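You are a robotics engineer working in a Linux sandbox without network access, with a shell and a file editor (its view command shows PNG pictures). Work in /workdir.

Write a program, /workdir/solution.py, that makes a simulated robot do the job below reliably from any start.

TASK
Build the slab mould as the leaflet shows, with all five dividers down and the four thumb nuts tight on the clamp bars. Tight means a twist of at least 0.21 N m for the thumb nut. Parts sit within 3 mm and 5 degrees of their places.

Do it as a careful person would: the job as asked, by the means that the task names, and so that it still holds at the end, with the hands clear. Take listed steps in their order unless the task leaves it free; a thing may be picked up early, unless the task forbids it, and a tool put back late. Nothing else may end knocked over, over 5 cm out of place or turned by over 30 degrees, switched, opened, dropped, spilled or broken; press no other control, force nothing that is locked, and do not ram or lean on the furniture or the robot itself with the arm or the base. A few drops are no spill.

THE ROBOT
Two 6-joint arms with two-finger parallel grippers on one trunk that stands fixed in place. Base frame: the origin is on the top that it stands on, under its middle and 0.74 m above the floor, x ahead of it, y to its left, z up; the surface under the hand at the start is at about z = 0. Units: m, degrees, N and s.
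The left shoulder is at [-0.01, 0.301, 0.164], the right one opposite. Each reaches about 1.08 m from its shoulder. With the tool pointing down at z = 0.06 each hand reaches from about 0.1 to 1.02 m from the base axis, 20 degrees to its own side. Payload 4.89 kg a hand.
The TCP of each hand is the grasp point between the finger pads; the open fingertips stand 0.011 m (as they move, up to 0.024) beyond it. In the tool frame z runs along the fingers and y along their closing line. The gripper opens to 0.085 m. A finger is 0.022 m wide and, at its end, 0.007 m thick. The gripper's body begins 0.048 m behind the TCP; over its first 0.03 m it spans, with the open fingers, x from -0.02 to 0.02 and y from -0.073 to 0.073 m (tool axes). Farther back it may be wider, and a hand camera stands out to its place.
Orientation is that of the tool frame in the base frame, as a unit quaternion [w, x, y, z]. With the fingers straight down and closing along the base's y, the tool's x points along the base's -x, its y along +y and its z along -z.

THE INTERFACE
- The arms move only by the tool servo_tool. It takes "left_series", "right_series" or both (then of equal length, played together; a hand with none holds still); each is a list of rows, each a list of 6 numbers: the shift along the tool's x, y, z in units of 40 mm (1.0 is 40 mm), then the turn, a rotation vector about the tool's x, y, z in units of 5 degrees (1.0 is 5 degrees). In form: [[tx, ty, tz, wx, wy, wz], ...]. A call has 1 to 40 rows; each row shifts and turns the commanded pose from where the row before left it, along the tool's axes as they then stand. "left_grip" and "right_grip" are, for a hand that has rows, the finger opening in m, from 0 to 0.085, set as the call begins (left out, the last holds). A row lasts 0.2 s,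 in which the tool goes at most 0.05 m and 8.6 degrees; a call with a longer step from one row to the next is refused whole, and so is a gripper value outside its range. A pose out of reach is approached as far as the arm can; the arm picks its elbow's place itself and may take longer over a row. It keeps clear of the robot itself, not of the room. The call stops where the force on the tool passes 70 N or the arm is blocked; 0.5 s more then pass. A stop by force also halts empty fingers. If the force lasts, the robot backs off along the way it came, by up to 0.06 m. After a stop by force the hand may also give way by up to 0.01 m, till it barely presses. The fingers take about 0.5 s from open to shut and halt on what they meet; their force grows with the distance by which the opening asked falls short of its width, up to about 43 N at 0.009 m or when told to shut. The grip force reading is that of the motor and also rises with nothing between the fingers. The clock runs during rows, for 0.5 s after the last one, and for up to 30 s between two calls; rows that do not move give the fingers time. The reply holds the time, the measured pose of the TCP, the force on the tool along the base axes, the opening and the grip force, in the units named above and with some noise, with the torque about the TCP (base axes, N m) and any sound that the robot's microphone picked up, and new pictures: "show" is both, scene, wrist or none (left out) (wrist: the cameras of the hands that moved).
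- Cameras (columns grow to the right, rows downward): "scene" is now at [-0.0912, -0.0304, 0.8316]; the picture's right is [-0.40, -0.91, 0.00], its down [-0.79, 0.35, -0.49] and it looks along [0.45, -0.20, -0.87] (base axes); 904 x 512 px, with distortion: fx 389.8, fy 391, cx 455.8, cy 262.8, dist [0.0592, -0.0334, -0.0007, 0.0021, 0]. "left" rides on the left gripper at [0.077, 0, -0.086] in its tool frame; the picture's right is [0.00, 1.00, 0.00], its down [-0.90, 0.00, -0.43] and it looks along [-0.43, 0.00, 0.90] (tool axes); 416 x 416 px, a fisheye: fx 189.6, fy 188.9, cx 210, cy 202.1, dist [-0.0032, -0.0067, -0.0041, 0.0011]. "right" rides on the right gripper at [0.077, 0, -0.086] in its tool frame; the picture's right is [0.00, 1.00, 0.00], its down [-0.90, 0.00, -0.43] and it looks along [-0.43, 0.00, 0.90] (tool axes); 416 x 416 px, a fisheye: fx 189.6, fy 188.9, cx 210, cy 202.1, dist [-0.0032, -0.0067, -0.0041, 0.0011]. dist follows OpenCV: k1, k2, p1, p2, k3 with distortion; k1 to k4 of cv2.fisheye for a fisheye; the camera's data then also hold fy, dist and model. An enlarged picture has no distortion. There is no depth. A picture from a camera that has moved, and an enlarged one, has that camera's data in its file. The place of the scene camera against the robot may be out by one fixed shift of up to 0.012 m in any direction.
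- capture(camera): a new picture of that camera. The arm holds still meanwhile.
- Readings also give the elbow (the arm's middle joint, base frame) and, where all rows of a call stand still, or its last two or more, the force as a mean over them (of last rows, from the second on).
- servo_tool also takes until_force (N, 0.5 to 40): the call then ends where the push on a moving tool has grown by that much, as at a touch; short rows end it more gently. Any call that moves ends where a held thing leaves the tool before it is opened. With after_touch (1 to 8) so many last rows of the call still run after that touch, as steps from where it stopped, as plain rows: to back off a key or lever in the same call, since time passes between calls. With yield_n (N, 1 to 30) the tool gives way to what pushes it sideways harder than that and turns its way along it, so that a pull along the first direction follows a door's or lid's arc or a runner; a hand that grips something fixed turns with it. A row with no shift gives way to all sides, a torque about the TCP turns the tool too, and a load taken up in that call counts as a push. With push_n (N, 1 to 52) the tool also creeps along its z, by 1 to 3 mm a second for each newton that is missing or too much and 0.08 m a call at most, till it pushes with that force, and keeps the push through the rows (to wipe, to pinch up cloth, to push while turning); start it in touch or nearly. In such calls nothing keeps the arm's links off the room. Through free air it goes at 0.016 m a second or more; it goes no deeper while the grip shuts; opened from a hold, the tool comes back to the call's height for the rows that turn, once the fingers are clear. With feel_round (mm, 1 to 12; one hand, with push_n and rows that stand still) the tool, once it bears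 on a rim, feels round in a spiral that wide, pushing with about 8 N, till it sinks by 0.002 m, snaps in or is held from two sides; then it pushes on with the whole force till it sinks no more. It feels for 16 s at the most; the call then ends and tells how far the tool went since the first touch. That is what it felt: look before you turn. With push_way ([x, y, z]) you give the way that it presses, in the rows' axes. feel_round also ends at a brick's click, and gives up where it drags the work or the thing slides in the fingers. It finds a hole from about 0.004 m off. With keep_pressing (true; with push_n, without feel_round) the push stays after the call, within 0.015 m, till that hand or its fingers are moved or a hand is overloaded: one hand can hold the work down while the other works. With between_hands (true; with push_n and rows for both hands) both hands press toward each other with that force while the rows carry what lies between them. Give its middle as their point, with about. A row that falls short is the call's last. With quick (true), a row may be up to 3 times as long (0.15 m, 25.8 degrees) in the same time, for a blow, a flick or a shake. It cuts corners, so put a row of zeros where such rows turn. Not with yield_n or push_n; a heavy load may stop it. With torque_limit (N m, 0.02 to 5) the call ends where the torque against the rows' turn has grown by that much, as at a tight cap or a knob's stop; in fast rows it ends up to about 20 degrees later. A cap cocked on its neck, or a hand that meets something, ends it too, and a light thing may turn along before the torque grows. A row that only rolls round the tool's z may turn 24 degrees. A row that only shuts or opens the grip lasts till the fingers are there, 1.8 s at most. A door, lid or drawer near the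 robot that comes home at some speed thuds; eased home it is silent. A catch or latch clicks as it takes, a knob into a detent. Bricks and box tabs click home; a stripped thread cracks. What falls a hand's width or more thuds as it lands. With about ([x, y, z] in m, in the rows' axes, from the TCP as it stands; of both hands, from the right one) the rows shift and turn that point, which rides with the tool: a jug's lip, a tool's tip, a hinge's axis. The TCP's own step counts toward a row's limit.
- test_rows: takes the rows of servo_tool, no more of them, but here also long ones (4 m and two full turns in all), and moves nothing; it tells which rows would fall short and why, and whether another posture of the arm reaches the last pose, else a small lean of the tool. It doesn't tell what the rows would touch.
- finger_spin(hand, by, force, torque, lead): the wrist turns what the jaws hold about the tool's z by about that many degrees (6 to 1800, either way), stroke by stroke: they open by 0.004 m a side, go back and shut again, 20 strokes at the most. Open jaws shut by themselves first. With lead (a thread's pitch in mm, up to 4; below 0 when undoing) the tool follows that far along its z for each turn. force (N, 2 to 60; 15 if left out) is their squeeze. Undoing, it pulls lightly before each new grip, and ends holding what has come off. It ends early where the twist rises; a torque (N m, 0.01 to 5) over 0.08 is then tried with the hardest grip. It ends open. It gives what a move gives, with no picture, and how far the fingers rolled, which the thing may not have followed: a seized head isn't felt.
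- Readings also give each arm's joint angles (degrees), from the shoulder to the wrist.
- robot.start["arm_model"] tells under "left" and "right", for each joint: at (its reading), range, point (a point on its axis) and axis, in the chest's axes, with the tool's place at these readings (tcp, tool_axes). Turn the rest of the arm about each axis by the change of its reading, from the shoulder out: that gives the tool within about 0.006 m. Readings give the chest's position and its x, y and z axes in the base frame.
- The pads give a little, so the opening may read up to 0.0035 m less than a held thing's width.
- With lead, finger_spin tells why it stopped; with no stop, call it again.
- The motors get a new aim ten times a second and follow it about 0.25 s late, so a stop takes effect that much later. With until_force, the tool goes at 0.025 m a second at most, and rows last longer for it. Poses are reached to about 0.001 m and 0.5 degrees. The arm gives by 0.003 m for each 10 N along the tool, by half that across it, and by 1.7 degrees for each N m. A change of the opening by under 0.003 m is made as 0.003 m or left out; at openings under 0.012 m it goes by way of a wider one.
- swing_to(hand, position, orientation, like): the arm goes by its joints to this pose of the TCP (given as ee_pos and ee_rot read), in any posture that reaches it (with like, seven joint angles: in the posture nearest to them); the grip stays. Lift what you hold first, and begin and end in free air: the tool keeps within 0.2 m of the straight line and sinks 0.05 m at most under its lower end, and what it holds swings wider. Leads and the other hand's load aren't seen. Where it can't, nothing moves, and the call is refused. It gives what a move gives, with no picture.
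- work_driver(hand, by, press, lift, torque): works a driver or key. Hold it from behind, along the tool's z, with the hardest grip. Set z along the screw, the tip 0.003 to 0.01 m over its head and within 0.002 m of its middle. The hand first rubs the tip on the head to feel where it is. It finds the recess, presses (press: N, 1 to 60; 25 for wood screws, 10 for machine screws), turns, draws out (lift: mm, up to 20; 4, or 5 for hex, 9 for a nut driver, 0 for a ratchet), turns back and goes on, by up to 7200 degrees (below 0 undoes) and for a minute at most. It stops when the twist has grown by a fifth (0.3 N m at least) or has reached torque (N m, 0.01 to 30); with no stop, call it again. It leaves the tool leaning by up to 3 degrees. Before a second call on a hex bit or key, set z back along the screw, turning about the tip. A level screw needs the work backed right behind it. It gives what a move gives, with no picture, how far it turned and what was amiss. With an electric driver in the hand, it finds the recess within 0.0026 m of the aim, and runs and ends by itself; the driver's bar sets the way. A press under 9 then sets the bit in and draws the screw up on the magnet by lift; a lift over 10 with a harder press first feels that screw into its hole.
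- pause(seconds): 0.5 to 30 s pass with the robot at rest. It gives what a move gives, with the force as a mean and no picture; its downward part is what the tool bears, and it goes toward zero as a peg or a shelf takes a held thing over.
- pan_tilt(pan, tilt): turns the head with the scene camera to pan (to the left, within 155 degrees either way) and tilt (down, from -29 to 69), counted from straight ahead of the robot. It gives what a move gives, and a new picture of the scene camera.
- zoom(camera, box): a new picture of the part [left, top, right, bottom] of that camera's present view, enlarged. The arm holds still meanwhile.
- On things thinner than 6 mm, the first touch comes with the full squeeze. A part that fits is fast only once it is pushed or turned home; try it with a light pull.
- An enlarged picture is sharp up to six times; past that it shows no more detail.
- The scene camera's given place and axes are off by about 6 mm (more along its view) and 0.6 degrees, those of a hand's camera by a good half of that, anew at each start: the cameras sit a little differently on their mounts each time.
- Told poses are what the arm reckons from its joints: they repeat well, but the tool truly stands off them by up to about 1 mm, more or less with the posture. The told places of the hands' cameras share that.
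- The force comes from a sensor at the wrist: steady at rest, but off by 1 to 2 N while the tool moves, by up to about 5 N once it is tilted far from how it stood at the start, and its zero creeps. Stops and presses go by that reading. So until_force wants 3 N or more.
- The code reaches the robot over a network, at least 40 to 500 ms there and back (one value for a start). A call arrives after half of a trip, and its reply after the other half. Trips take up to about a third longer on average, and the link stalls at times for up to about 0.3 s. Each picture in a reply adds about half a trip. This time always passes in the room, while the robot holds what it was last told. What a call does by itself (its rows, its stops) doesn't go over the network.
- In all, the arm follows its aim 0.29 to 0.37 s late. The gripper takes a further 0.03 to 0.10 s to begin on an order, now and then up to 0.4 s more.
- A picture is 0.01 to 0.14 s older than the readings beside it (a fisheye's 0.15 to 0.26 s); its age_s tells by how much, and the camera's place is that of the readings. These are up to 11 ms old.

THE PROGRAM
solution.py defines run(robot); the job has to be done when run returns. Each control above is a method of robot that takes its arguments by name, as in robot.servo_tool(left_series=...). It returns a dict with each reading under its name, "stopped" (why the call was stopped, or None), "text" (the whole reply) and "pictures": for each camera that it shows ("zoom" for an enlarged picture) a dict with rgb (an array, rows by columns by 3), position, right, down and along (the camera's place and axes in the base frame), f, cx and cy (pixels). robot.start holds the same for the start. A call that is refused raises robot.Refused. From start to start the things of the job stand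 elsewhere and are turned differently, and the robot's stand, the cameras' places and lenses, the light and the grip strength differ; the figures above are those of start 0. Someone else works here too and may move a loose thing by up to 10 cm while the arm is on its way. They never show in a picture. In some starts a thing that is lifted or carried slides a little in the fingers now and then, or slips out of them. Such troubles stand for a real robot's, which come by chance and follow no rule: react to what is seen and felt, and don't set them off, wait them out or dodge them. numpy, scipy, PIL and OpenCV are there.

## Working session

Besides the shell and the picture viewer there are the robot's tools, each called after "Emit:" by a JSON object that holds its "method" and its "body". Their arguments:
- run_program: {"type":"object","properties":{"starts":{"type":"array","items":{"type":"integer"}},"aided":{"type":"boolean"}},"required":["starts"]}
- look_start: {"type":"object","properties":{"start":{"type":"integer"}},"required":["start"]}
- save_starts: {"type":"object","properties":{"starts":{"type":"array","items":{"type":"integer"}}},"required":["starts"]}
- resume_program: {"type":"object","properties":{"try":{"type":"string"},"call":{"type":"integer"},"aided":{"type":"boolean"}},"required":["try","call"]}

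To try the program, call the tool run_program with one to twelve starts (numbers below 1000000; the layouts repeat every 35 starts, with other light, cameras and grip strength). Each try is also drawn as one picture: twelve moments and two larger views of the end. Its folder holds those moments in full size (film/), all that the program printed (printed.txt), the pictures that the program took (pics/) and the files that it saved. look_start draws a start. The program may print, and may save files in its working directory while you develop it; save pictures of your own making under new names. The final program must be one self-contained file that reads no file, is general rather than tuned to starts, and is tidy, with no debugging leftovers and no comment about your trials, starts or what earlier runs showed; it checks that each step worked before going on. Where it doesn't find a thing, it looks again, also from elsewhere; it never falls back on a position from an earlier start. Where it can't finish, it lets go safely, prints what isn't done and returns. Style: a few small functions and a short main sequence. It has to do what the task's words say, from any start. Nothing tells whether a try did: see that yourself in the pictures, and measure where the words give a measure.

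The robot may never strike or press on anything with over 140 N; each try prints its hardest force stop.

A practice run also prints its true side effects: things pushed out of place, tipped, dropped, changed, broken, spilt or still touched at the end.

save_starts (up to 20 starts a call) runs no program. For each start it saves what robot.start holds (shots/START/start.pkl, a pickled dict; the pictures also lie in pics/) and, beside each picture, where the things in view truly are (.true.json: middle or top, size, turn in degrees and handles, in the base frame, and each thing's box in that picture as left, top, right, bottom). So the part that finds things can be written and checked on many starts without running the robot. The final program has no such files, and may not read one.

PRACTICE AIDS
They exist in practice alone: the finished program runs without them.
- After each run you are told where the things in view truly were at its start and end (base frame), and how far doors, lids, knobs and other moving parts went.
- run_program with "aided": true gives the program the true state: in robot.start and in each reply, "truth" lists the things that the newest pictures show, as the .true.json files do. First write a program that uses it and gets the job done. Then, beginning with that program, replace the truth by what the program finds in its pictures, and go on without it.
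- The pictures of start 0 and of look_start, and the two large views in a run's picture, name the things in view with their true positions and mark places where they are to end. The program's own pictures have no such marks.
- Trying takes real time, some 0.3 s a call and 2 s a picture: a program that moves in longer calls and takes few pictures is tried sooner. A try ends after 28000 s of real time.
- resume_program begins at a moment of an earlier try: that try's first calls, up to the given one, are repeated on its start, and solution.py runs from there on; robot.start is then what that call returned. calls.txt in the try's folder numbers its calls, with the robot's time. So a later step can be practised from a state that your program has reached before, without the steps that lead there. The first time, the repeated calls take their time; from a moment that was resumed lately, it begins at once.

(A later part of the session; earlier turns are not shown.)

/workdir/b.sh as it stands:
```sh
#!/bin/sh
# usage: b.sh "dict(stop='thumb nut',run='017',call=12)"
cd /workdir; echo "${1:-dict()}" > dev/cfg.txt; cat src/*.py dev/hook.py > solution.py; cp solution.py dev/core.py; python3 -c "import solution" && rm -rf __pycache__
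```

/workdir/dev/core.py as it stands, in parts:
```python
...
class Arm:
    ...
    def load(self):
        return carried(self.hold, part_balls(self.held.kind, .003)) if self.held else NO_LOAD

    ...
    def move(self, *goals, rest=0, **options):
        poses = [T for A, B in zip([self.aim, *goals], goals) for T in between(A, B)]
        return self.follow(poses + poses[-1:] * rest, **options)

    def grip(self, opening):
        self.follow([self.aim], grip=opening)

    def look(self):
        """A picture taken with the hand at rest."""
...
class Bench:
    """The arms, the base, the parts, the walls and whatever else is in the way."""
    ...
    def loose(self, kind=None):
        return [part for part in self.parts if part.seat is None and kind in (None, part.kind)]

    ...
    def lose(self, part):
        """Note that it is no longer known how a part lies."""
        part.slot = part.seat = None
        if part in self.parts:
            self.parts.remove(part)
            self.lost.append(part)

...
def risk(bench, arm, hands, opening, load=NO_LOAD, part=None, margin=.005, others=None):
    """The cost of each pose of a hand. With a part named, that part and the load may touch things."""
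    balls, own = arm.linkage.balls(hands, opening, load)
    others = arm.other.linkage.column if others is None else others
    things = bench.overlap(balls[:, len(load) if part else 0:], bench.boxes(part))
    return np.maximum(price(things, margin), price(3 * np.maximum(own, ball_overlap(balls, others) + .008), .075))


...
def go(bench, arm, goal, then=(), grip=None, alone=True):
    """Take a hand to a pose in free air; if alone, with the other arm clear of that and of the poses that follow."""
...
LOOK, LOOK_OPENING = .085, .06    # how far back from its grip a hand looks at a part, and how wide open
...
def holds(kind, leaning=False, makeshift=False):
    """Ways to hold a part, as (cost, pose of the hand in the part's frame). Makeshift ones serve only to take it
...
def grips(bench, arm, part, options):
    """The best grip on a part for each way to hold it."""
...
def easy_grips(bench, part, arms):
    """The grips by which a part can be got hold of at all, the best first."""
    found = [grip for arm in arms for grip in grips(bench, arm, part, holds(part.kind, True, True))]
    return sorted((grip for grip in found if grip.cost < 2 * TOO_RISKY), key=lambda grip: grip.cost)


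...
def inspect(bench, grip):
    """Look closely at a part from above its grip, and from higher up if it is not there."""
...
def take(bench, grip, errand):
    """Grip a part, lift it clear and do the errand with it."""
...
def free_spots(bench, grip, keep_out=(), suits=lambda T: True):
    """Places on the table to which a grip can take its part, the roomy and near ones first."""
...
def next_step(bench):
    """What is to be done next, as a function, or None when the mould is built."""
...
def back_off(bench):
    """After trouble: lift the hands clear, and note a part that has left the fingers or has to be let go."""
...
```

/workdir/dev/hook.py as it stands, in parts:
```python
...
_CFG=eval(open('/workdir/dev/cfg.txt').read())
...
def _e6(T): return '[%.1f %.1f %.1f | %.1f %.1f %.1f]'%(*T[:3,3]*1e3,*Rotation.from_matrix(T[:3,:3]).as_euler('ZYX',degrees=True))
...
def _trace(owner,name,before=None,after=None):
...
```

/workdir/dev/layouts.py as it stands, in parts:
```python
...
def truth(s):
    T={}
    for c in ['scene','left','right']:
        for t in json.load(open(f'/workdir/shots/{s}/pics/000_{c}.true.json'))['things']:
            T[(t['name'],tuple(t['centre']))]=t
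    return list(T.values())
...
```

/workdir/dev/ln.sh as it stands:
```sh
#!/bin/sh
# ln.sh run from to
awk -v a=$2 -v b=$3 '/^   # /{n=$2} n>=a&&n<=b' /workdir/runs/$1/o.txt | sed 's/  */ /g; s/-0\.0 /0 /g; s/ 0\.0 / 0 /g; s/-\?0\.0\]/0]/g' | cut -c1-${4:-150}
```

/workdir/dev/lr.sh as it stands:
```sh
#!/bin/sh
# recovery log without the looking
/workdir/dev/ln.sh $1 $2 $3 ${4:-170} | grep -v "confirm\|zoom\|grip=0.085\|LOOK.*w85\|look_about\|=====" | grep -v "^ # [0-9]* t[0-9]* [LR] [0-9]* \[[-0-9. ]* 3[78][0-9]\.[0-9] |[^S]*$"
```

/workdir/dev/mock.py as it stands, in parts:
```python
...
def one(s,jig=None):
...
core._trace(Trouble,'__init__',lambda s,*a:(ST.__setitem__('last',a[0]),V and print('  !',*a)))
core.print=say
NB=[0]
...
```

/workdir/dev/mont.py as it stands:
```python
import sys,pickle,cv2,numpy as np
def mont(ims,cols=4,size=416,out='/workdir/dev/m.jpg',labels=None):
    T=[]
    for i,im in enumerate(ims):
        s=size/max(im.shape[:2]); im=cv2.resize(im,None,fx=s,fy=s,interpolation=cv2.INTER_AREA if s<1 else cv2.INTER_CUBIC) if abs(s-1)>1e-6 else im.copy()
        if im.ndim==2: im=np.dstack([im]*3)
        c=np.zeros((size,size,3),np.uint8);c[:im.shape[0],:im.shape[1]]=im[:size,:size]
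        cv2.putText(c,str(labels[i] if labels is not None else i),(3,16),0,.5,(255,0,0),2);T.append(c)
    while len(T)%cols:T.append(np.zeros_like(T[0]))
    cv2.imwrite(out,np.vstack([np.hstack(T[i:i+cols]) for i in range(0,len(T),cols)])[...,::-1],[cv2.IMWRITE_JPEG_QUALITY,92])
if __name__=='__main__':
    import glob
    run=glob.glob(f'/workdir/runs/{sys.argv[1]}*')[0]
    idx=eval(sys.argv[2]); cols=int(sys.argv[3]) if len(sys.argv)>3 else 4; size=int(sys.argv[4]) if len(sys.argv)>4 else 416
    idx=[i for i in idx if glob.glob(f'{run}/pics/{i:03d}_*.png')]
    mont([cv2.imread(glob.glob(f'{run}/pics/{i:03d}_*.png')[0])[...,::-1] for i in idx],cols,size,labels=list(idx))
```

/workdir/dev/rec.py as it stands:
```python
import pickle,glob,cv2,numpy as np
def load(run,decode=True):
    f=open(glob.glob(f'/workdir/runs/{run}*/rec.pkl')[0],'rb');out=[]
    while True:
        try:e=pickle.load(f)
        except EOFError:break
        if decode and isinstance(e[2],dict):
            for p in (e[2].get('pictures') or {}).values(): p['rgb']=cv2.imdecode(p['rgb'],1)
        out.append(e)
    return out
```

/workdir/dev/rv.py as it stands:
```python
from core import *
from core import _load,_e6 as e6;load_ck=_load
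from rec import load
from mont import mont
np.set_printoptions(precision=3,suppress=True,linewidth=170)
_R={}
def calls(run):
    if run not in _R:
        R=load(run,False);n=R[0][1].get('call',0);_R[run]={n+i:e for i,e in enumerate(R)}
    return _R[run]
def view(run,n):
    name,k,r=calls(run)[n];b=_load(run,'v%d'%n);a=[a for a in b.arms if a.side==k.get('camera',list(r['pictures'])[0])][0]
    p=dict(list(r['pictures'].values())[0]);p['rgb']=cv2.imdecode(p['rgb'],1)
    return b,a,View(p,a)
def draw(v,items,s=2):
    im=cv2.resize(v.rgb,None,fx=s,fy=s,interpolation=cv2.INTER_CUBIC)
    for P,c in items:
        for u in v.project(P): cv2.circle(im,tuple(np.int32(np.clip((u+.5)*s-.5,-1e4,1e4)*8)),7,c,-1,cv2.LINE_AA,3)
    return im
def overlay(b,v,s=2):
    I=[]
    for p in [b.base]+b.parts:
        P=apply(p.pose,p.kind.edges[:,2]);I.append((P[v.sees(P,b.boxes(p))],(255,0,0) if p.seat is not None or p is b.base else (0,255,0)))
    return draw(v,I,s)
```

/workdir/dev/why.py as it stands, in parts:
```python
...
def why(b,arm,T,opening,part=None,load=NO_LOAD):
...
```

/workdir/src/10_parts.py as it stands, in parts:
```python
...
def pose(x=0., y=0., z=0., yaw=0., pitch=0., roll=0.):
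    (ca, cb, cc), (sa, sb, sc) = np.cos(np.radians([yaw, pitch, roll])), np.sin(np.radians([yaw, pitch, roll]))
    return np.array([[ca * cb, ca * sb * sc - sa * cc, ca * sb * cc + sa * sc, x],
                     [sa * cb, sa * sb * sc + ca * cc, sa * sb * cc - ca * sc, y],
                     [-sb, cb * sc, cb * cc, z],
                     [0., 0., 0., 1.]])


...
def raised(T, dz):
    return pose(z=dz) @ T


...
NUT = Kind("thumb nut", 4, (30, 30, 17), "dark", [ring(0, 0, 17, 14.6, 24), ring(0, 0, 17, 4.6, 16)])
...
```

```bash
cd /workdir/dev && sed -i 's/^core.print=say/core.print=lambda *a:a[0].startswith("Done") or say(*a)/' mock.py && timeout 280 python3 mock.py 32 -v 2>&1 | cut -c1-200 | tail -40; cat why.py
```

```text
SLIDEr0.1 [0, 220] -15
plan 0.9 slot0 turn0 grip 0.6 right long divider[235.0 -672.0 6.0 | -14.0 0.0 0.0] hand[0.0 0.0 47.0 | 0.0 0.0 0.0] o17
plan 0.9 slot1 turn0 grip 0.6 right long divider[243.0 -640.0 6.0 | -14.0 0.0 0.0] hand[0.0 0.0 47.0 | 0.0 0.0 0.0] o17
plan 1.0 slot0 turn0 grip 0.6 right cross divider[227.0 -704.0 6.0 | -14.0 0.0 0.0] hand[0.0 0.0 47.0 | 0.0 0.0 0.0] o17
plan 1.0 slot1 turn0 grip 0.7 right cross divider[211.0 -768.0 6.0 | -14.0 0.0 0.0] hand[0.0 0.0 47.0 | 0.0 0.0 0.0] o17
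plan 1.0 slot2 turn0 grip 0.7 right cross divider[219.0 -736.0 6.0 | -14.0 0.0 0.0] hand[0.0 0.0 47.0 | 0.0 0.0 0.0] o17
plan 1.3 slot1 turn0 grip 0.9 right clamp bar[357.0 -842.0 0.0 | 0.0 0.0 0.0] hand[29.0 0.0 27.5 | 0.0 0.0 0.0] o38
plan 0.7 slot0 turn0 grip 0.3 right clamp bar[249.0 -888.0 0.0 | 1.0 0.0 0.0] hand[0.0 0.0 27.5 | 0.0 0.0 0.0] o38
plan 0.4 slot3 turn60 grip 0.1 right thumb nut[525.0 -65.0 0.0 | 120.0 0.0 0.0] hand[0.0 0.0 29.0 | -90.0 0.0 0.0] o44
plan 0.6 slot1 turn80 grip 0.3 right thumb nut[445.0 -79.0 0.0 | -115.0 0.0 0.0] hand[0.0 0.0 29.0 | -165.0 0.0 0.0] o44
plan 0.6 slot2 turn20 grip 0.1 right thumb nut[509.0 -798.0 0.0 | -137.0 0.0 0.0] hand[0.0 0.0 29.0 | 90.0 0.0 0.0] o44
Traceback (most recent call last):
  File "/workdir/dev/mock.py", line 88, in <module>
    for s in [int(a) for a in sys.argv[1:] if a.isdigit()] or range(35): one(s)
                                                                         ~~~^^^
  File "/workdir/dev/mock.py", line 68, in one
    try: core._run(r)
         ~~~~~~~~~^^^
  File "/workdir/dev/core.py", line 1910, in run
    step()
    ~~~~^^
  File "/workdir/dev/core.py", line 1862, in <lambda>
    return lambda: recover(bench, max(bench.lost, key=lambda part: part.kind.standing is kind))
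                   ~~~~~~~^^^^^^^^^^^^^^^^^^^^^^^^^^^^^^^^^^^^^^^^^^^^^^^^^^^^^^^^^^^^^^^^^^^^^
  File "/workdir/dev/core.py", line 1805, in recover
    T = seek(bench, part)
  File "/workdir/dev/core.py", line 1730, in seek
    T = seek_nut(bench, close_to(near), near)
  File "/workdir/dev/core.py", line 1704, in seek_nut
    lumps = likeliest(dark_lumps(views, bench.boxes()), near, .25)
  File "/workdir/dev/core.py", line 1698, in likeliest
    return [T for trust, T in sorted(found, key=lambda f: gap(f[1], near)[0] / 2 - f[0]) if trust > least]
                              ~~~~~~^^^^^^^^^^^^^^^^^^^^^^^^^^^^^^^^^^^^^^^^^^^^^^^^^^^^
  File "/workdir/dev/core.py", line 683, in dark_lumps
    for _, T in match_discs(first, pose(*eye[:2], .02), 20):
                ~~~~~~~~~~~^^^^^^^^^^^^^^^^^^^^^^^^^^^^^^^^
  File "/workdir/dev/core.py", line 478, in match_discs
    plan = view.from_above(view.tints["dark"], centre, CELL, CELLS)
           ^^^^^^^^^^^^^^^
AttributeError: 'FV' object has no attribute 'from_above'
from mock import *
from core import _fmt
def why(b,arm,T,opening,part=None,load=NO_LOAD):
    L=arm.linkage;balls,own=L.balls([T],opening,load);wrist,fore,upper,ex=L.links(np.array([T]))
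    n=balls.shape[1];names=['load']*len(load)+['f%.0f'%(z*1e3) for z in hand_balls(opening)[:,2]][:-2]+['cam']*2+['wr']*4+['fore']*7+['up%d'%i for i in range(8)]
    out=['ex%.0f'%(ex[0]*1e3)] if ex[0]>-.01 else []
    def top(name,f,idx):
        d=[f(balls[:,i:i+1])[0] for i in idx];i=int(np.argmax(d))
        if d[i]>-.005: out.append('%s:%s%+.1f'%(name,names[idx[i]],d[i]*1e3))
    o=list(range(n-15));a=list(range(n));nl=a[len(load):]
    top('upper',lambda x:ball_overlap(x,upper)+.008,o);top('col',lambda x:ball_overlap(x,L.column)+.008,o);top('pole',lambda x:ball_overlap(x,POLE)+.005,a)
    top('ocol',lambda x:ball_overlap(x,arm.other.linkage.column)+.008,a);top('other',lambda x:ball_overlap(x,arm.other.body())+.008,a)
    top('room',lambda x:box_overlap(x,b.room)+MM,a);top('things',lambda x:box_overlap(x,[B for B in b.boxes(part) if not any(B is r for r in b.room)])+MM,nl)
    return ' '.join(out)
if __name__=='__main__':
  for s in map(int,sys.argv[1:]):
    last={}
    bp=core.best_plan;rt=core.route
    def f(*a):
        last['p']=bp(*a);return last['p']
    def g(*a):
        r=rt(*a);last['r']=a,r;return r
    core.best_plan=f;core.route=g
    b=one(s);core.best_plan=bp;core.route=rt
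    p=last['p'];g=p.grip;print('  ',_fmt(p));H=g.part.pose@g.hand;S=b.base.pose@SEATS[g.part.kind][p.slot]@pose(yaw=p.turn)@inv(g.hold);load=carried(g.hold,part_balls(g.part.kind))
    print('   take',why(b,g.arm,H,g.opening,g.part),'| up',why(b,g.arm,raised(H,LOOK),g.opening,g.part,load),'| seat',why(b,g.arm,S,p.opening,g.part,load),'| up',why(b,g.arm,raised(S,LOOK),p.opening,g.part,load))
    a,(c,way)=last['r']
    if c>=3:
        k=risk(b,a[1],way,a[4],a[5],margin=.025,others=a[6] if len(a)>6 else None);i=k.argmax();print('   route',a[1].side,'%.1f'%c,i,len(way),e6(way[i]),why(b,a[1],way[i],a[4],None,a[5]))
```

```bash
cd /workdir/dev && cat > y1.py <<'E'
from why import *
def rec(b,p):
    print(e6(p.pose),[e6(T) for T,_ in b.room],e6(b.base.pose))
    for a in b.arms:
        for g in sorted(grips(b,a,p,holds(p.kind,True,True)),key=lambda g:g.cost)[:5]:
            H=p.pose@g.hand;print(a.side,'%.1f'%g.cost,e6(H),why(b,a,H,g.opening,p),'|',why(b,a,H@pose(z=LOOK),LOOK_OPENING,p))
    sys.exit()
core.recover=rec
one(int(sys.argv[1]))
E
timeout 280 python3 y1.py 32; python3 -c "
from layouts import truth
for s in range(35): print(s,[(round(t['centre'][0]*1e3),round(t['centre'][1]*1e3)) for t in truth(s) if t['name']=='thumb nut' and t['centre'][0]>.56])
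" | grep "("
```

```text
[331.0 -191.0 0.0 | -21.0 0.0 0.0] ['[591.0 -451.0 130.0 | 0.0 30.0 0.0]', '[686.0 -451.0 130.0 | 0.0 -8.7 0.0]', '[1242.0 0.0 0.0 | 0.0 0.0 0.0]', '[0.0 -1490.0 0.0 | 0.0 0.0 0.0]'] [331.0 -191.0 0.0 | -21.0 0.0 0.0]
left 11.7 [333.8 -197.3 31.1 | -66.0 24.0 0.0] things:f-18+9.8 | 
left 11.8 [329.7 -194.3 30.4 | -111.0 12.0 0.0] things:f-18+10.3 | 
left 11.8 [331.0 -191.0 29.0 | -51.0 0.0 0.0] things:f-18+10.7 | 
left 11.9 [328.2 -184.7 31.1 | -66.0 -24.0 -0.0] things:f-18+9.8 | 
left 12.1 [332.3 -187.7 30.4 | -111.0 -12.0 0.0] things:f-18+10.3 | 
right 11.7 [337.3 -188.2 31.1 | 24.0 24.0 0.0] things:f-18+9.8 | 
right 11.8 [332.3 -187.7 30.4 | 69.0 12.0 0.0] things:f-18+10.3 | 
right 11.8 [331.0 -191.0 29.0 | 9.0 0.0 0.0] things:f-18+10.7 | 
right 12.0 [324.5 -188.5 31.1 | -21.0 -24.0 -0.0] things:f-18+9.8 | 
right 12.1 [329.7 -194.3 30.4 | 69.0 -12.0 0.0] things:f-18+10.3 | 
0 [(604, 158), (636, -641)]
1 [(657, -38)]
4 [(587, -733)]
5 [(613, -609)]
6 [(599, 152), (578, -522), (657, -400)]
8 [(578, -7)]
9 [(564, -592), (586, -700)]
10 [(594, -789)]
11 [(567, 217), (566, -334)]
12 [(634, -410)]
13 [(561, 262), (607, -371)]
15 [(563, 123)]
16 [(564, -20), (607, -690)]
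17 [(612, 252), (633, -304)]
18 [(576, -33), (619, -204)]
19 [(607, -459), (592, -359)]
21 [(604, -404)]
22 [(642, -369)]
23 [(572, -43), (635, -686)]
24 [(620, 158), (582, 248), (576, -475)]
25 [(581, 373), (637, -370)]
26 [(585, -806)]
27 [(577, -759)]
31 [(660, -536)]
33 [(588, 338), (642, -307), (588, -323)]
```

```bash
cd /workdir/dev && python3 -c "
import pickle
from mont import mont
s=pickle.load(open('/workdir/shots/32/start.pkl','rb'))
mont([p['rgb'] for p in s['pictures'].values()],3,600)"
```

```text
(no output)
```

View /workdir/dev/m.jpg

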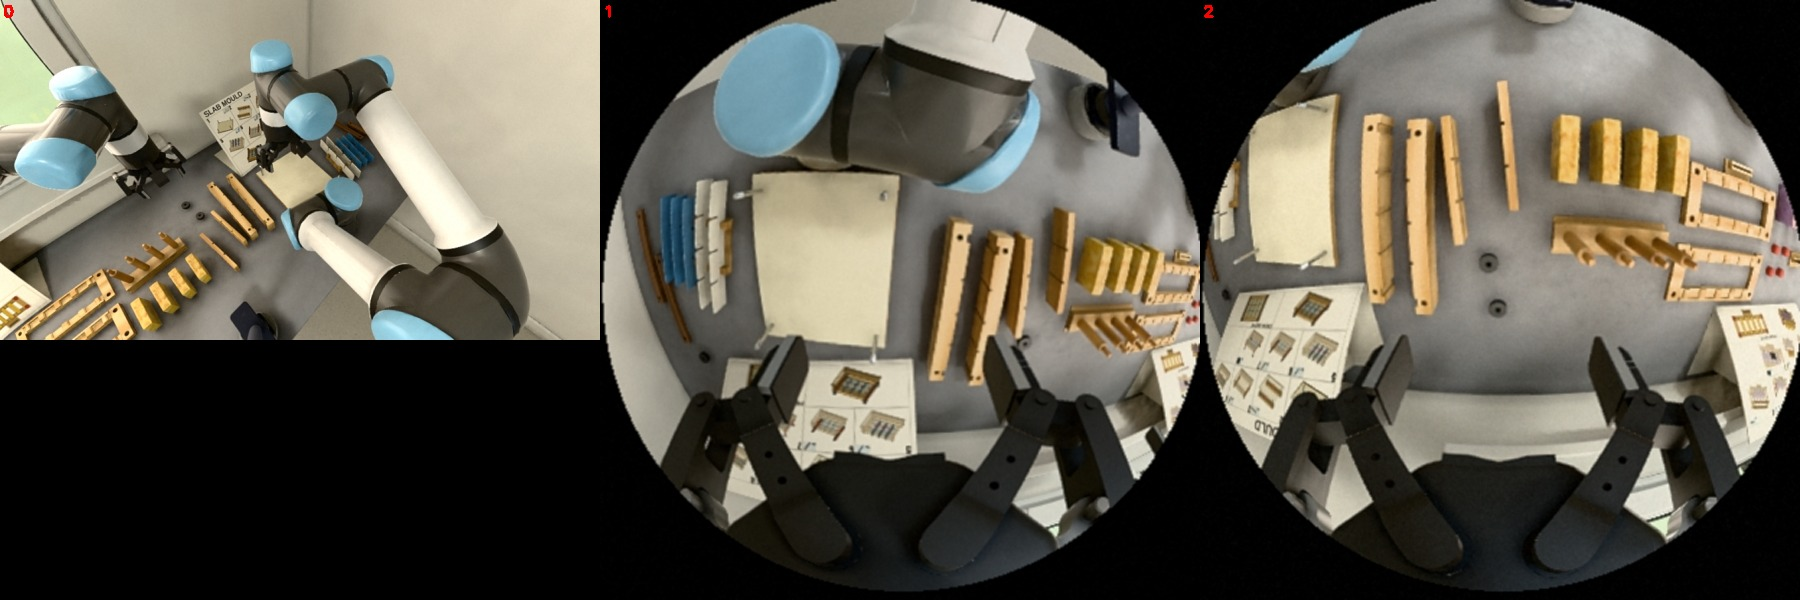

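```bash
cd /workdir && cat > dev/x5.py <<'E'
def _mend(b,n=8):
    for _ in range(n):
        if not b.lost and not any(a.errand for a in b.arms): return True
        try: next_step(b)();b.setbacks=0
        except Trouble: b.setbacks+=1;back_off(b)
        if b.setbacks>2: break
_trace(_G,'set_down',None,lambda r,b,g,T:(g.arm.look(),print('RESULT',_true(g.part.kind,T),_e6(T))))
_trace(_G,'lift',None,lambda r,a:(a.look(),print('HELD',_true(a.held.kind,a.pose),_e6(a.pose@a.hold))))
def _run(robot):
    b=Bench(robot);rng=np.random.default_rng(_CFG.get('seed',0))
    for i in range(_CFG.get('n',4)):
        part=min(b.loose(NUT),key=lambda p:norm(p.pose[:2,3]-[.45,rng.uniform(-.8,.2)]))
        try:
            g=easy_grips(b,part,b.arms)[0];inspect(b,g)
            def drop():
                a=g.arm;T=next(free_spots(b,g))
                H=[raised(T,.05)@inv(a.hold)@pose(pitch=s*rng.uniform(35,50)) for s in (-1,1)]
                go(b,a,H[risk(b,a,H,.05,margin=.05).argmin()]);a.grip(.05);a.move(raised(a.aim,.06))
                part.pose=T;b.lose(part);a.held=a.errand=None
            take(b,g,drop)
        except Trouble: back_off(b)
        if not _mend(b): b.lost=[];b.setbacks=0
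E
./b.sh "dict(run='026_start27',call=408,code='x5.py',n=4)"
```

```text
(no output)
```

Emit:
{"method": "resume_program", "body": {"try": "026_start27", "call": 408, "aided": true}}

```text
start 27: the program ran to its end; ended at 1289 s after 281 calls; force stops 0; side effects: none; picture: runs/033_start27/film.png
truly, at the start (base frame, m): slab mould base middle [0.365, -0.348, 0.046], turned -91.0 degrees; side board middle [0.248, -0.122, 0.025], turned -8.0 degrees; end board middle [0.323, -0.021, 0.025], turned -1.0 degrees; clamp bar middle [0.395, -0.846, 0.006], turned -5.0 degrees; side board middle [0.289, 0.069, 0.025], turned 0.0 degrees; end board middle [0.251, 0.027, 0.025], turned 178.0 degrees; clamp bar middle [0.302, -0.785, 0.006], turned 3.0 degrees; long divider middle [0.261, -0.59, 0.028], turned -23.0 degrees; long divider middle [0.248, -0.621, 0.028], turned -23.0 degrees; cross divider middle [0.236, -0.651, 0.028], turned -23.0 degrees; cross divider middle [0.223, -0.682, 0.028], turned -23.0 degrees; cross divider middle [0.21, -0.712, 0.028], turned -23.0 degrees; thumb nut middle [0.492, 0.014, 0.009], turned 129.0 degrees; thumb nut middle [0.476, -0.102, 0.009], turned -99.0 degrees; thumb nut middle [0.577, -0.759, 0.009], turned -54.0 degrees; thumb nut middle [0.531, -0.661, 0.009], turned 76.0 degrees
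truly, at the end (base frame, m): slab mould base middle [0.351, -0.37, 0.046], turned -79.0 degrees; side board middle [0.256, -0.39, 0.041], turned -78.0 degrees; end board middle [0.375, -0.491, 0.041], turned 12.0 degrees; clamp bar middle [0.374, -0.491, 0.072], turned 11.0 degrees; side board middle [0.447, -0.352, 0.041], turned 102.0 degrees; end board middle [0.325, -0.25, 0.041], turned -169.0 degrees; clamp bar middle [0.326, -0.25, 0.072], turned 12.0 degrees; long divider middle [0.379, -0.366, 0.038], turned -78.0 degrees; long divider middle [0.323, -0.377, 0.038], turned -78.0 degrees; cross divider middle [0.351, -0.37, 0.038], turned 11.0 degrees; cross divider middle [0.339, -0.313, 0.038], turned 11.0 degrees; cross divider middle [0.362, -0.429, 0.038], turned 11.0 degrees; thumb nut middle [0.5, -0.001, 0.009], turned -23.0 degrees; thumb nut middle [0.4, -0.1, 0.009], turned -7.0 degrees; thumb nut middle [0.577, -0.759, 0.009], turned -54.0 degrees; thumb nut middle [0.531, -0.661, 0.009], turned 76.0 degrees
```

```bash
cd /workdir; sed -i 's/grep -v "confirm\\|/grep -v "no free way\\|confirm\\|/' dev/lr.sh; dev/lr.sh 033_start27 0 9999 180 | grep -v "^ # .*w[0-9.]* *$" | head -120
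```

```text
> inspect grip 0.1 left thumb nut[475.0 -102.2 0 | 0 0 0] hand[0.0 0 29.0 | -45.0 0 0] o44
> take grip 0.1 left thumb nut[475.7 -102.4 0 | 0 0 0] hand[0.0 0 29.0 | -45.0 0 0] o44
HELD [ 476. -102. 93.] yaw -99 tilt 1 [475.9 -102.0 84.8 | -44.8 -0.1 0]
> recover thumb nut[450.0 -100.0 0 | -45.0 0 0]
 cands 0.56[379. -45. 17.] t0 0.56[377. -45. 13.] t0 0.55[379. -43. 13.] t0 0.55[379. -44. 13.] t0 0.55[378. -44. 13.] t0
 cands 0.49[378. -43. 13.] t0 0.47[378. -42. 13.] t0 0.47[378. -42. 13.] t0
 cands 0.90[387. -47. 14.] t90 0.89[387. -47. 14.] t90 0.76[369. -34. 13.] t89 0.61[379. -42. 28.] t179 0.60[368. -41. 15.] t92
 found thumb nut [17. 30. 30.] False [377.9 -40.7 -1.4 | 143.0 0.1 0]
 TRUE [379. -43. 14.] yaw -128 tilt 90
> take grip 2.5 left thumb nut[377.9 -40.7 -1.4 | 143.0 0.1 0] hand[-11.2 0 30.4 | 180.0 36.0 0] o44
 # 449 t841 L 2 until_force=12 [427.1 -77.1 97.3 | -37.2 35.7 -0.1] F 0.3 -1.8 0.6 M 0.19 0.01 -0.1 w0.0 STOP the held thing left the tool 
!! TROUBLE the left arm was stopped on its way (stopped in row 2 (left hand): the held thing left the tool; the commanded pose is now the measured one)
> back_off
> recover thumb nut[417.2 -69.8 125.4 | 142.9 0.2 0]
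 cands 0.62[421. -75. 9.] t0 0.60[421. -74. 9.] t0 0.60[420. -75. 9.] t0 0.59[422. -75. 9.] t0 0.59[421. -73. 9.] t0
 cands 0.53[421. -73. 9.] t0 0.52[422. -75. 9.] t0 0.52[422. -74. 9.] t0
 cands 0.91[422. -72. 0.] t2 0.70[422. -71. 22.] t178 0.54[410. -65. 12.] t90 0.49[436. -73. 10.] t90 0.48[411. -80. 13.] t92
 found thumb nut [30. 30. 17.] False [421.9 -72.1 0.5 | 75.9 1.7 0]
 TRUE [421. -73. 9.] yaw -107 tilt 0
> inspect grip 0.1 right thumb nut[421.9 -72.1 0 | 75.9 0 0] hand[0.0 0 29.0 | -45.0 0 0] o44
> take grip 0.1 right thumb nut[421.5 -72.2 0 | 0 0.0 0] hand[0.0 0 29.0 | -45.0 0 0] o44
HELD [422. -72. 93.] yaw -113 tilt 1 [421.8 -72.0 84.7 | -45.0 0 0.1]
> recover thumb nut[400.0 -50.0 0 | 30.0 0 0]
 cands 0.62[385. -59. 9.] t0 0.62[385. -59. 9.] t0 0.61[386. -58. 9.] t0 0.61[385. -58. 9.] t0 0.60[386. -60. 9.] t0
 cands 0.54[386. -58. 9.] t0 0.52[386. -60. 9.] t0 0.50[386. -60. 9.] t0
 cands 0.85[386. -56. 0.] t2 0.68[386. -55. 22.] t178 0.51[393. -67. 13.] t90 0.51[385. -69. 12.] t85 0.51[398. -48. 10.] t89
 found thumb nut [30. 30. 17.] False [386.2 -56.3 0.3 | 106.2 2.3 0]
 TRUE [385. -57. 9.] yaw -32 tilt 0
> inspect grip 0.1 left thumb nut[491.6 13.3 0 | 0 0.0 0] hand[0.0 0 29.0 | -30.0 0 0] o44
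> take grip 0.1 left thumb nut[490.8 14.1 0 | 0 0 0] hand[0.0 0 29.0 | -30.0 0 0] o44
HELD [492. 13. 93.] yaw 128 tilt 0 [492.1 13.0 84.9 | -30.1 0.1 0.1]
> back_off
> recover thumb nut[500.0 0 0.0 | -30.0 0 0]
 cands 0.58[389. -56. 17.] t0 0.56[389. -57. 17.] t0 0.55[390. -57. 17.] t0 0.55[385. -57. 21.] t0 0.55[388. -58. 17.] t0
 cands 0.50[500. 1. 13.] t0 0.49[500. 0. 13.] t0 0.47[499. -2. 9.] t0
 cands 0.88[509. -3. 15.] t90 0.78[491. 9. 14.] t89 0.65[499. 3. 24.] t179 0.58[496. 9. 9.] t91 0.58[505. -8. 14.] t90
 found thumb nut [17. 30. 30.] False [499.7 2.7 -0.6 | 147.2 0.3 0]
 TRUE [501. 0. 14.] yaw 57 tilt 90
> take grip 2.2 right thumb nut[499.7 2.7 -0.6 | 147.2 0.3 0] hand[13.4 0 28.4 | 0 45.0 0] o44
HELD [451. 35. 74.] yaw 58 tilt 90 [449.5 36.8 59.7 | 147.0 0.3 -0.2]
> put_aside grip 2.2 right thumb nut[499.7 2.7 -0.6 | 147.2 0.3 0] hand[13.4 0 28.4 | 0 45.0 0] o44
> set_down grip 2.2 right thumb nut[510.1 -2.8 15.1 | -24.5 89.6 -171.4] hand[13.4 0 28.4 | 0 45.0 0] o44 [500.0 0 0.0 | 0 0.0 0]
 # 554 t1041 R 2 until_force=8 [487.0 -0.1 25.1 | -0.1 -44.9 0.1] F 2.2 0.9 0.9 M -0.09 0.16 -0.13 w27.5 STOP touch 
RESULT [500. -1. 9.] yaw -23 tilt 0 [500.0 0 0.0 | 0 0.0 0]
> recover thumb nut[500.0 0 0.0 | 0 0.0 0]
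 cands 0.58[500. -3. 9.] t0 0.57[390. -57. 17.] t0 0.57[389. -55. 17.] t0 0.57[500. -3. 9.] t0 0.56[501. -4. 9.] t0
 cands 0.51[501. -4. 9.] t0 0.51[500. -4. 9.] t0 0.50[502. -4. 9.] t0
 cands 0.88[501. -0. 0.] t1 0.71[502. -0. 22.] t179 0.53[494. -13. 11.] t89 0.51[491. -9. 11.] t88 0.47[515. -1. 10.] t89
 found thumb nut [30. 30. 17.] False [501.2 -0.5 0.3 | 72.1 1.2 0]
 TRUE [500. -1. 9.] yaw -23 tilt 0
> inspect grip 0.1 left thumb nut[386.3 -57.5 0 | 106.2 0 0] hand[0.0 0 29.0 | -150.0 0 0] o44
> take grip 0.1 left thumb nut[385.1 -56.9 0 | 180.0 0 0] hand[0.0 0 29.0 | -150.0 0 0] o44
HELD [385. -57. 94.] yaw -37 tilt 1 [386.3 -56.2 85.0 | 30.0 -0.1 -0.3]
> recover thumb nut[400.0 -50.0 0 | -30.0 0 0]
 cands 0.66[402. -93. 9.] t0 0.65[402. -93. 9.] t0 0.64[402. -93. 13.] t0 0.63[403. -92. 9.] t0 0.63[403. -95. 13.] t0
 cands 0.56[401. -95. 9.] t0 0.55[402. -96. 9.] t0 0.55[403. -94. 9.] t0
 cands 1.03[403. -93. 17.] t179 0.83[402. -93. -5.] t1 0.61[409. -90. 5.] t88 0.61[407. -86. 9.] t90 0.59[ 408. -106. 5.] t93
 found thumb nut [30. 30. 17.] True [402.7 -92.9 -0.4 | -73.4 -1.0 0]
 TRUE [402. -94. 9.] yaw 101 tilt 180
> take grip 0 left thumb nut[402.7 -92.9 -0.4 | -73.4 -1.0 0] hand[8.0 4.6 26.4 | 30.0 36.0 0] o44
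HELD [ 438. -126. 79.] yaw 101 tilt 180 [437.8 -126.0 69.8 | -43.5 -1.1 -0.8]
> put_aside grip 0 left thumb nut[402.7 -92.9 -0.4 | -73.4 -1.0 0] hand[8.0 4.6 26.4 | 30.0 36.0 0] o44
> set_down grip 0 left thumb nut[391.7 -82.4 5.4 | -73.4 89.0 -30] hand[8.0 4.6 26.4 | 30.0 36.0 0] o44 [400.0 -100.0 0 | 30.0 0 0]
 # 628 t1182 L 2 until_force=8 [382.4 -111.1 23.9 | 30.3 -53.7 -0.5] F 1.6 -1.2 -2.3 M 0.16 -0.07 0.21 w28.7 STOP touch 
RESULT [ 396. -102. 14.] yaw 121 tilt 90 [400.0 -100.0 0 | 30.0 0 0]
> recover thumb nut[400.0 -100.0 0 | 30.0 0 0]
 cands 0.54[ 398. -102. 13.] t0 0.54[ 398. -101. 13.] t0 0.53[ 399. -102. 9.] t0 0.53[ 396. -103. 13.] t0 0.53[ 399. -102. 13.] t0
 cands 0.48[ 399. -102. 13.] t0 0.47[ 398. -100. 13.] t0 0.46[ 399. -104. 17.] t0
 cands 0.89[ 390. -105. 13.] t90 0.81[409. -94. 13.] t90 0.59[400. -99. 22.] t178 0.58[ 398. -112. 15.] t90 0.57[395. -92. 19.] t91
 found thumb nut [17. 30. 30.] False [399.4 -99.6 -1.8 | 31.6 -0.3 0]
 TRUE [ 396. -102. 14.] yaw 121 tilt 90
> take grip 0 right thumb nut[399.4 -99.6 -1.8 | 31.6 -0.3 0] hand[13.4 0 28.4 | 0 45.0 0] o44
HELD [446. -71. 74.] yaw 121 tilt 90 [449.8 -68.5 58.7 | 31.6 -0.4 0]
> put_aside grip 0 right thumb nut[399.4 -99.6 -1.8 | 31.6 -0.3 0] hand[13.4 0 28.4 | 0 45.0 0] o44
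> set_down grip 0 right thumb nut[389.9 -105.4 13.2 | 31.6 89.7 0] hand[13.4 0 28.4 | 0 45.0 0] o44 [400.0 -100.0 0 | -30.0 0 0]
 # 665 t1253 R 2 until_force=8 [389.0 -92.8 27.1 | -30.4 -45.0 0.4] F 3.3 1.7 1.0 M -0.13 0.27 -0.27 w27.5 STOP touch 
RESULT [ 400. -100. 9.] yaw -7 tilt 0 [400.0 -100.0 0 | -30.0 0 0]
> recover thumb nut[400.0 -100.0 0 | -30.0 0 0]
 cands 0.63[ 400. -101. 9.] t0 0.63[ 400. -102. 9.] t0 0.62[ 401. -102. 9.] t0 0.62[ 401. -101. 9.] t0 0.61[ 398. -101. 13.] t0
 cands 0.53[ 401. -102. 9.] t0 0.53[ 399. -100. 9.] t0 0.52[ 398. -100. 9.] t0
 cands 0.92[401. -99. 0.] t1 0.72[401. -99. 22.] t178 0.51[ 413. -107. 9.] t88 0.49[408. -95. -1.] t90 0.48[ 415. -100. 10.] t87
 found thumb nut [30. 30. 17.] False [400.6 -98.9 0.3 | 38.5 1.0 0]
 TRUE [ 400. -100. 9.] yaw -7 tilt 0
END t 1288.1 cpu 31
```

```bash
cd /workdir && dev/ln.sh 033_start27 443 450 170 | grep "#"; dev/ln.sh 033_start27 545 552 170| grep "#"; dev/ln.sh 033_start27 619 626 170| grep "#";  dev/ln.sh 033_start27 656 662 170| grep "#"; cd dev; python3 -c "
from rv import *
C=calls('033_start27')
ns=[n for n in [*range(444,450),*range(546,552),*range(619,626),*range(656,663)] if C[n][2].get('pictures')]
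mont([np.uint8(255*(view('033_start27',n)[2].rgb[150:330,120:300]/255)**.5) for n in ns],6,280,labels=ns)"
```

```text
 # 443 t827 L 11 [427.4 -78.7 97.8 | -37.1 35.6 0] F 0.7 -1.7 0.4 M 0.18 0.04 -0.06 w50.5 
 # 444 t828 L 2 grip=0.044 [406.4 -61.7 60.9 | -37.1 35.8 0] F 0.7 -2.1 1.2 M 0.21 -0.02 -0.1 w44.4 
 # 445 t831 L 1 until_force=6 [387.4 -48.2 28.7 | -37.1 35.8 0] F 1.0 -2.0 0.7 M 0.23 0.06 -0.08 w44.4 
 # 446 t832 L 1 LOOK [387.5 -48.3 28.7 | -37.1 35.8 0] F 0.83 -1.93 0.66 M 0.24 0.04 -0.1 w44.4 
 # 447 t835 L 1 grip=0.0 [387.5 -48.3 28.6 | -37.1 35.8 0] F 0.89 -1.85 0.75 M 0.19 0.05 -0.07 w27.5 
 # 448 t836 L 1 LOOK [387.5 -48.3 28.6 | -37.1 35.8 0] F 0.97 -1.8 0.81 M 0.21 0.07 -0.07 w27.5 
 # 449 t841 L 2 until_force=12 [427.1 -77.1 97.3 | -37.2 35.7 -0.1] F 0.3 -1.8 0.6 M 0.19 0.01 -0.1 w0.0 STOP the held thing left the tool 
 # 450 t844 L 2 until_force=15 [426.9 -77.2 155.5 | -37.1 35.8 0] F 0.6 -1.5 0.2 M 0.19 0.04 -0.06 w0.0 
 # 545 t1016 R 2 grip=0.044 [465.5 25.9 56.4 | 146.6 45.3 -0.4] F 2.8 1.6 0 M -0.15 0.24 -0.28 w44.7 
 # 546 t1019 R 1 until_force=6 [489.4 10.1 27.9 | 146.7 45.3 -0.4] F 3.0 1.8 0.2 M -0.16 0.28 -0.31 w44.7 
 # 547 t1020 R 1 LOOK [489.3 10.1 27.8 | 146.8 45.3 -0.3] F 2.8 1.89 0.2 M -0.18 0.26 -0.32 w44.7 
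 # 548 t1022 R 1 grip=0.0 [489.3 10.1 27.9 | 146.8 45.3 -0.3] F 2.67 1.84 0.32 M -0.18 0.26 -0.3 w27.5 
 # 549 t1023 R 1 LOOK [489.3 10.1 27.9 | 146.8 45.3 -0.3] F 2.69 1.93 0.43 M -0.14 0.28 -0.28 w27.5 
 # 550 t1028 R 2 until_force=12 [438.7 43.7 88.2 | 146.7 45.3 -0.4] F 2.8 1.6 -0.3 M -0.14 0.22 -0.29 w27.5 
 # 551 t1029 R 1 LOOK [438.8 43.6 88.1 | 146.8 45.3 -0.3] F 2.9 1.45 -0.35 M -0.11 0.23 -0.25 w27.5 
 # 552 t1036 R 25 [486.7 0.3 148.7 | -0.1 -44.9 0.1] F 2.0 1.3 -0.3 M -0.1 0.14 -0.15 w27.5 
 # 619 t1159 L 1 until_force=6 [408.6 -99.8 25.9 | -44.0 34.9 -1.0] F 0.8 -2.0 0.8 M 0.2 0.05 -0.03 w44.1 
 # 620 t1160 L 1 LOOK [408.8 -99.7 26.1 | -44.0 34.9 -1.0] F 0.9 -1.95 0.96 M 0.16 0.04 -0.02 w44.1 
 # 621 t1162 L 1 grip=0.0 [408.8 -99.7 26.1 | -44.0 34.9 -1.0] F 0.87 -1.98 1.03 M 0.15 -0.01 -0.05 w29.6 
 # 622 t1164 L 1 LOOK [408.8 -99.7 26.1 | -44.0 34.9 -1.0] F 0.86 -1.98 1.04 M 0.16 0.06 -0.01 w29.6 
 # 623 t1168 L 2 until_force=12 [444.7 -132.1 96.2 | -44.0 34.9 -1.0] F 0.3 -2.2 0.6 M 0.21 -0.02 -0.1 w29.6 
 # 624 t1170 L 1 LOOK [444.7 -132.1 96.2 | -44.0 34.9 -1.0] F 0.44 -1.98 0.47 M 0.19 0.01 -0.06 w29.6 
 # 625 t1173 R 6 [252.5 -189.7 620.3 | 30.1 0 0] F 0.7 -1.2 -0.1 M 0.17 0.12 -0.02 w84.7 
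 # 626 t1177 L 18 [382.2 -110.3 149.5 | 30.3 -53.7 -0.5] F 1.3 -1.0 -2.4 M 0.17 -0.1 0.2 w29.6 
 # 656 t1230 R 1 until_force=6 [411.5 -91.7 27.0 | 31.6 44.6 0] F 3.4 -2.3 -1.7 M 0.13 0.54 -0.31 w43.5 
 # 657 t1232 R 1 LOOK [411.6 -91.6 27.0 | 31.6 44.6 0] F 3.3 -2.27 -1.92 M 0.14 0.53 -0.31 w43.5 
 # 658 t1234 R 1 grip=0.0 [411.6 -91.6 27.0 | 31.6 44.6 0] F 3.22 -2.16 -1.81 M 0.1 0.52 -0.26 w27.5 
 # 659 t1235 R 1 LOOK [411.6 -91.7 27.0 | 31.6 44.6 0] F 3.16 -2.19 -1.75 M 0.11 0.54 -0.29 w27.5 
 # 660 t1240 R 2 until_force=12 [462.3 -60.8 87.6 | 31.6 44.6 0] F 3.3 -2.6 -2.3 M 0.15 0.57 -0.37 w27.5 
 # 661 t1241 R 1 LOOK [462.3 -60.9 87.5 | 31.6 44.6 0] F 3.37 -2.62 -2.26 M 0.15 0.53 -0.36 w27.5 
 # 662 t1244 L 3 [161.7 138.6 379.7 | -50.1 -0.3 -0.4] F 1.2 -0.8 1.1 M 0.12 0.19 0.02 w60.0 
```

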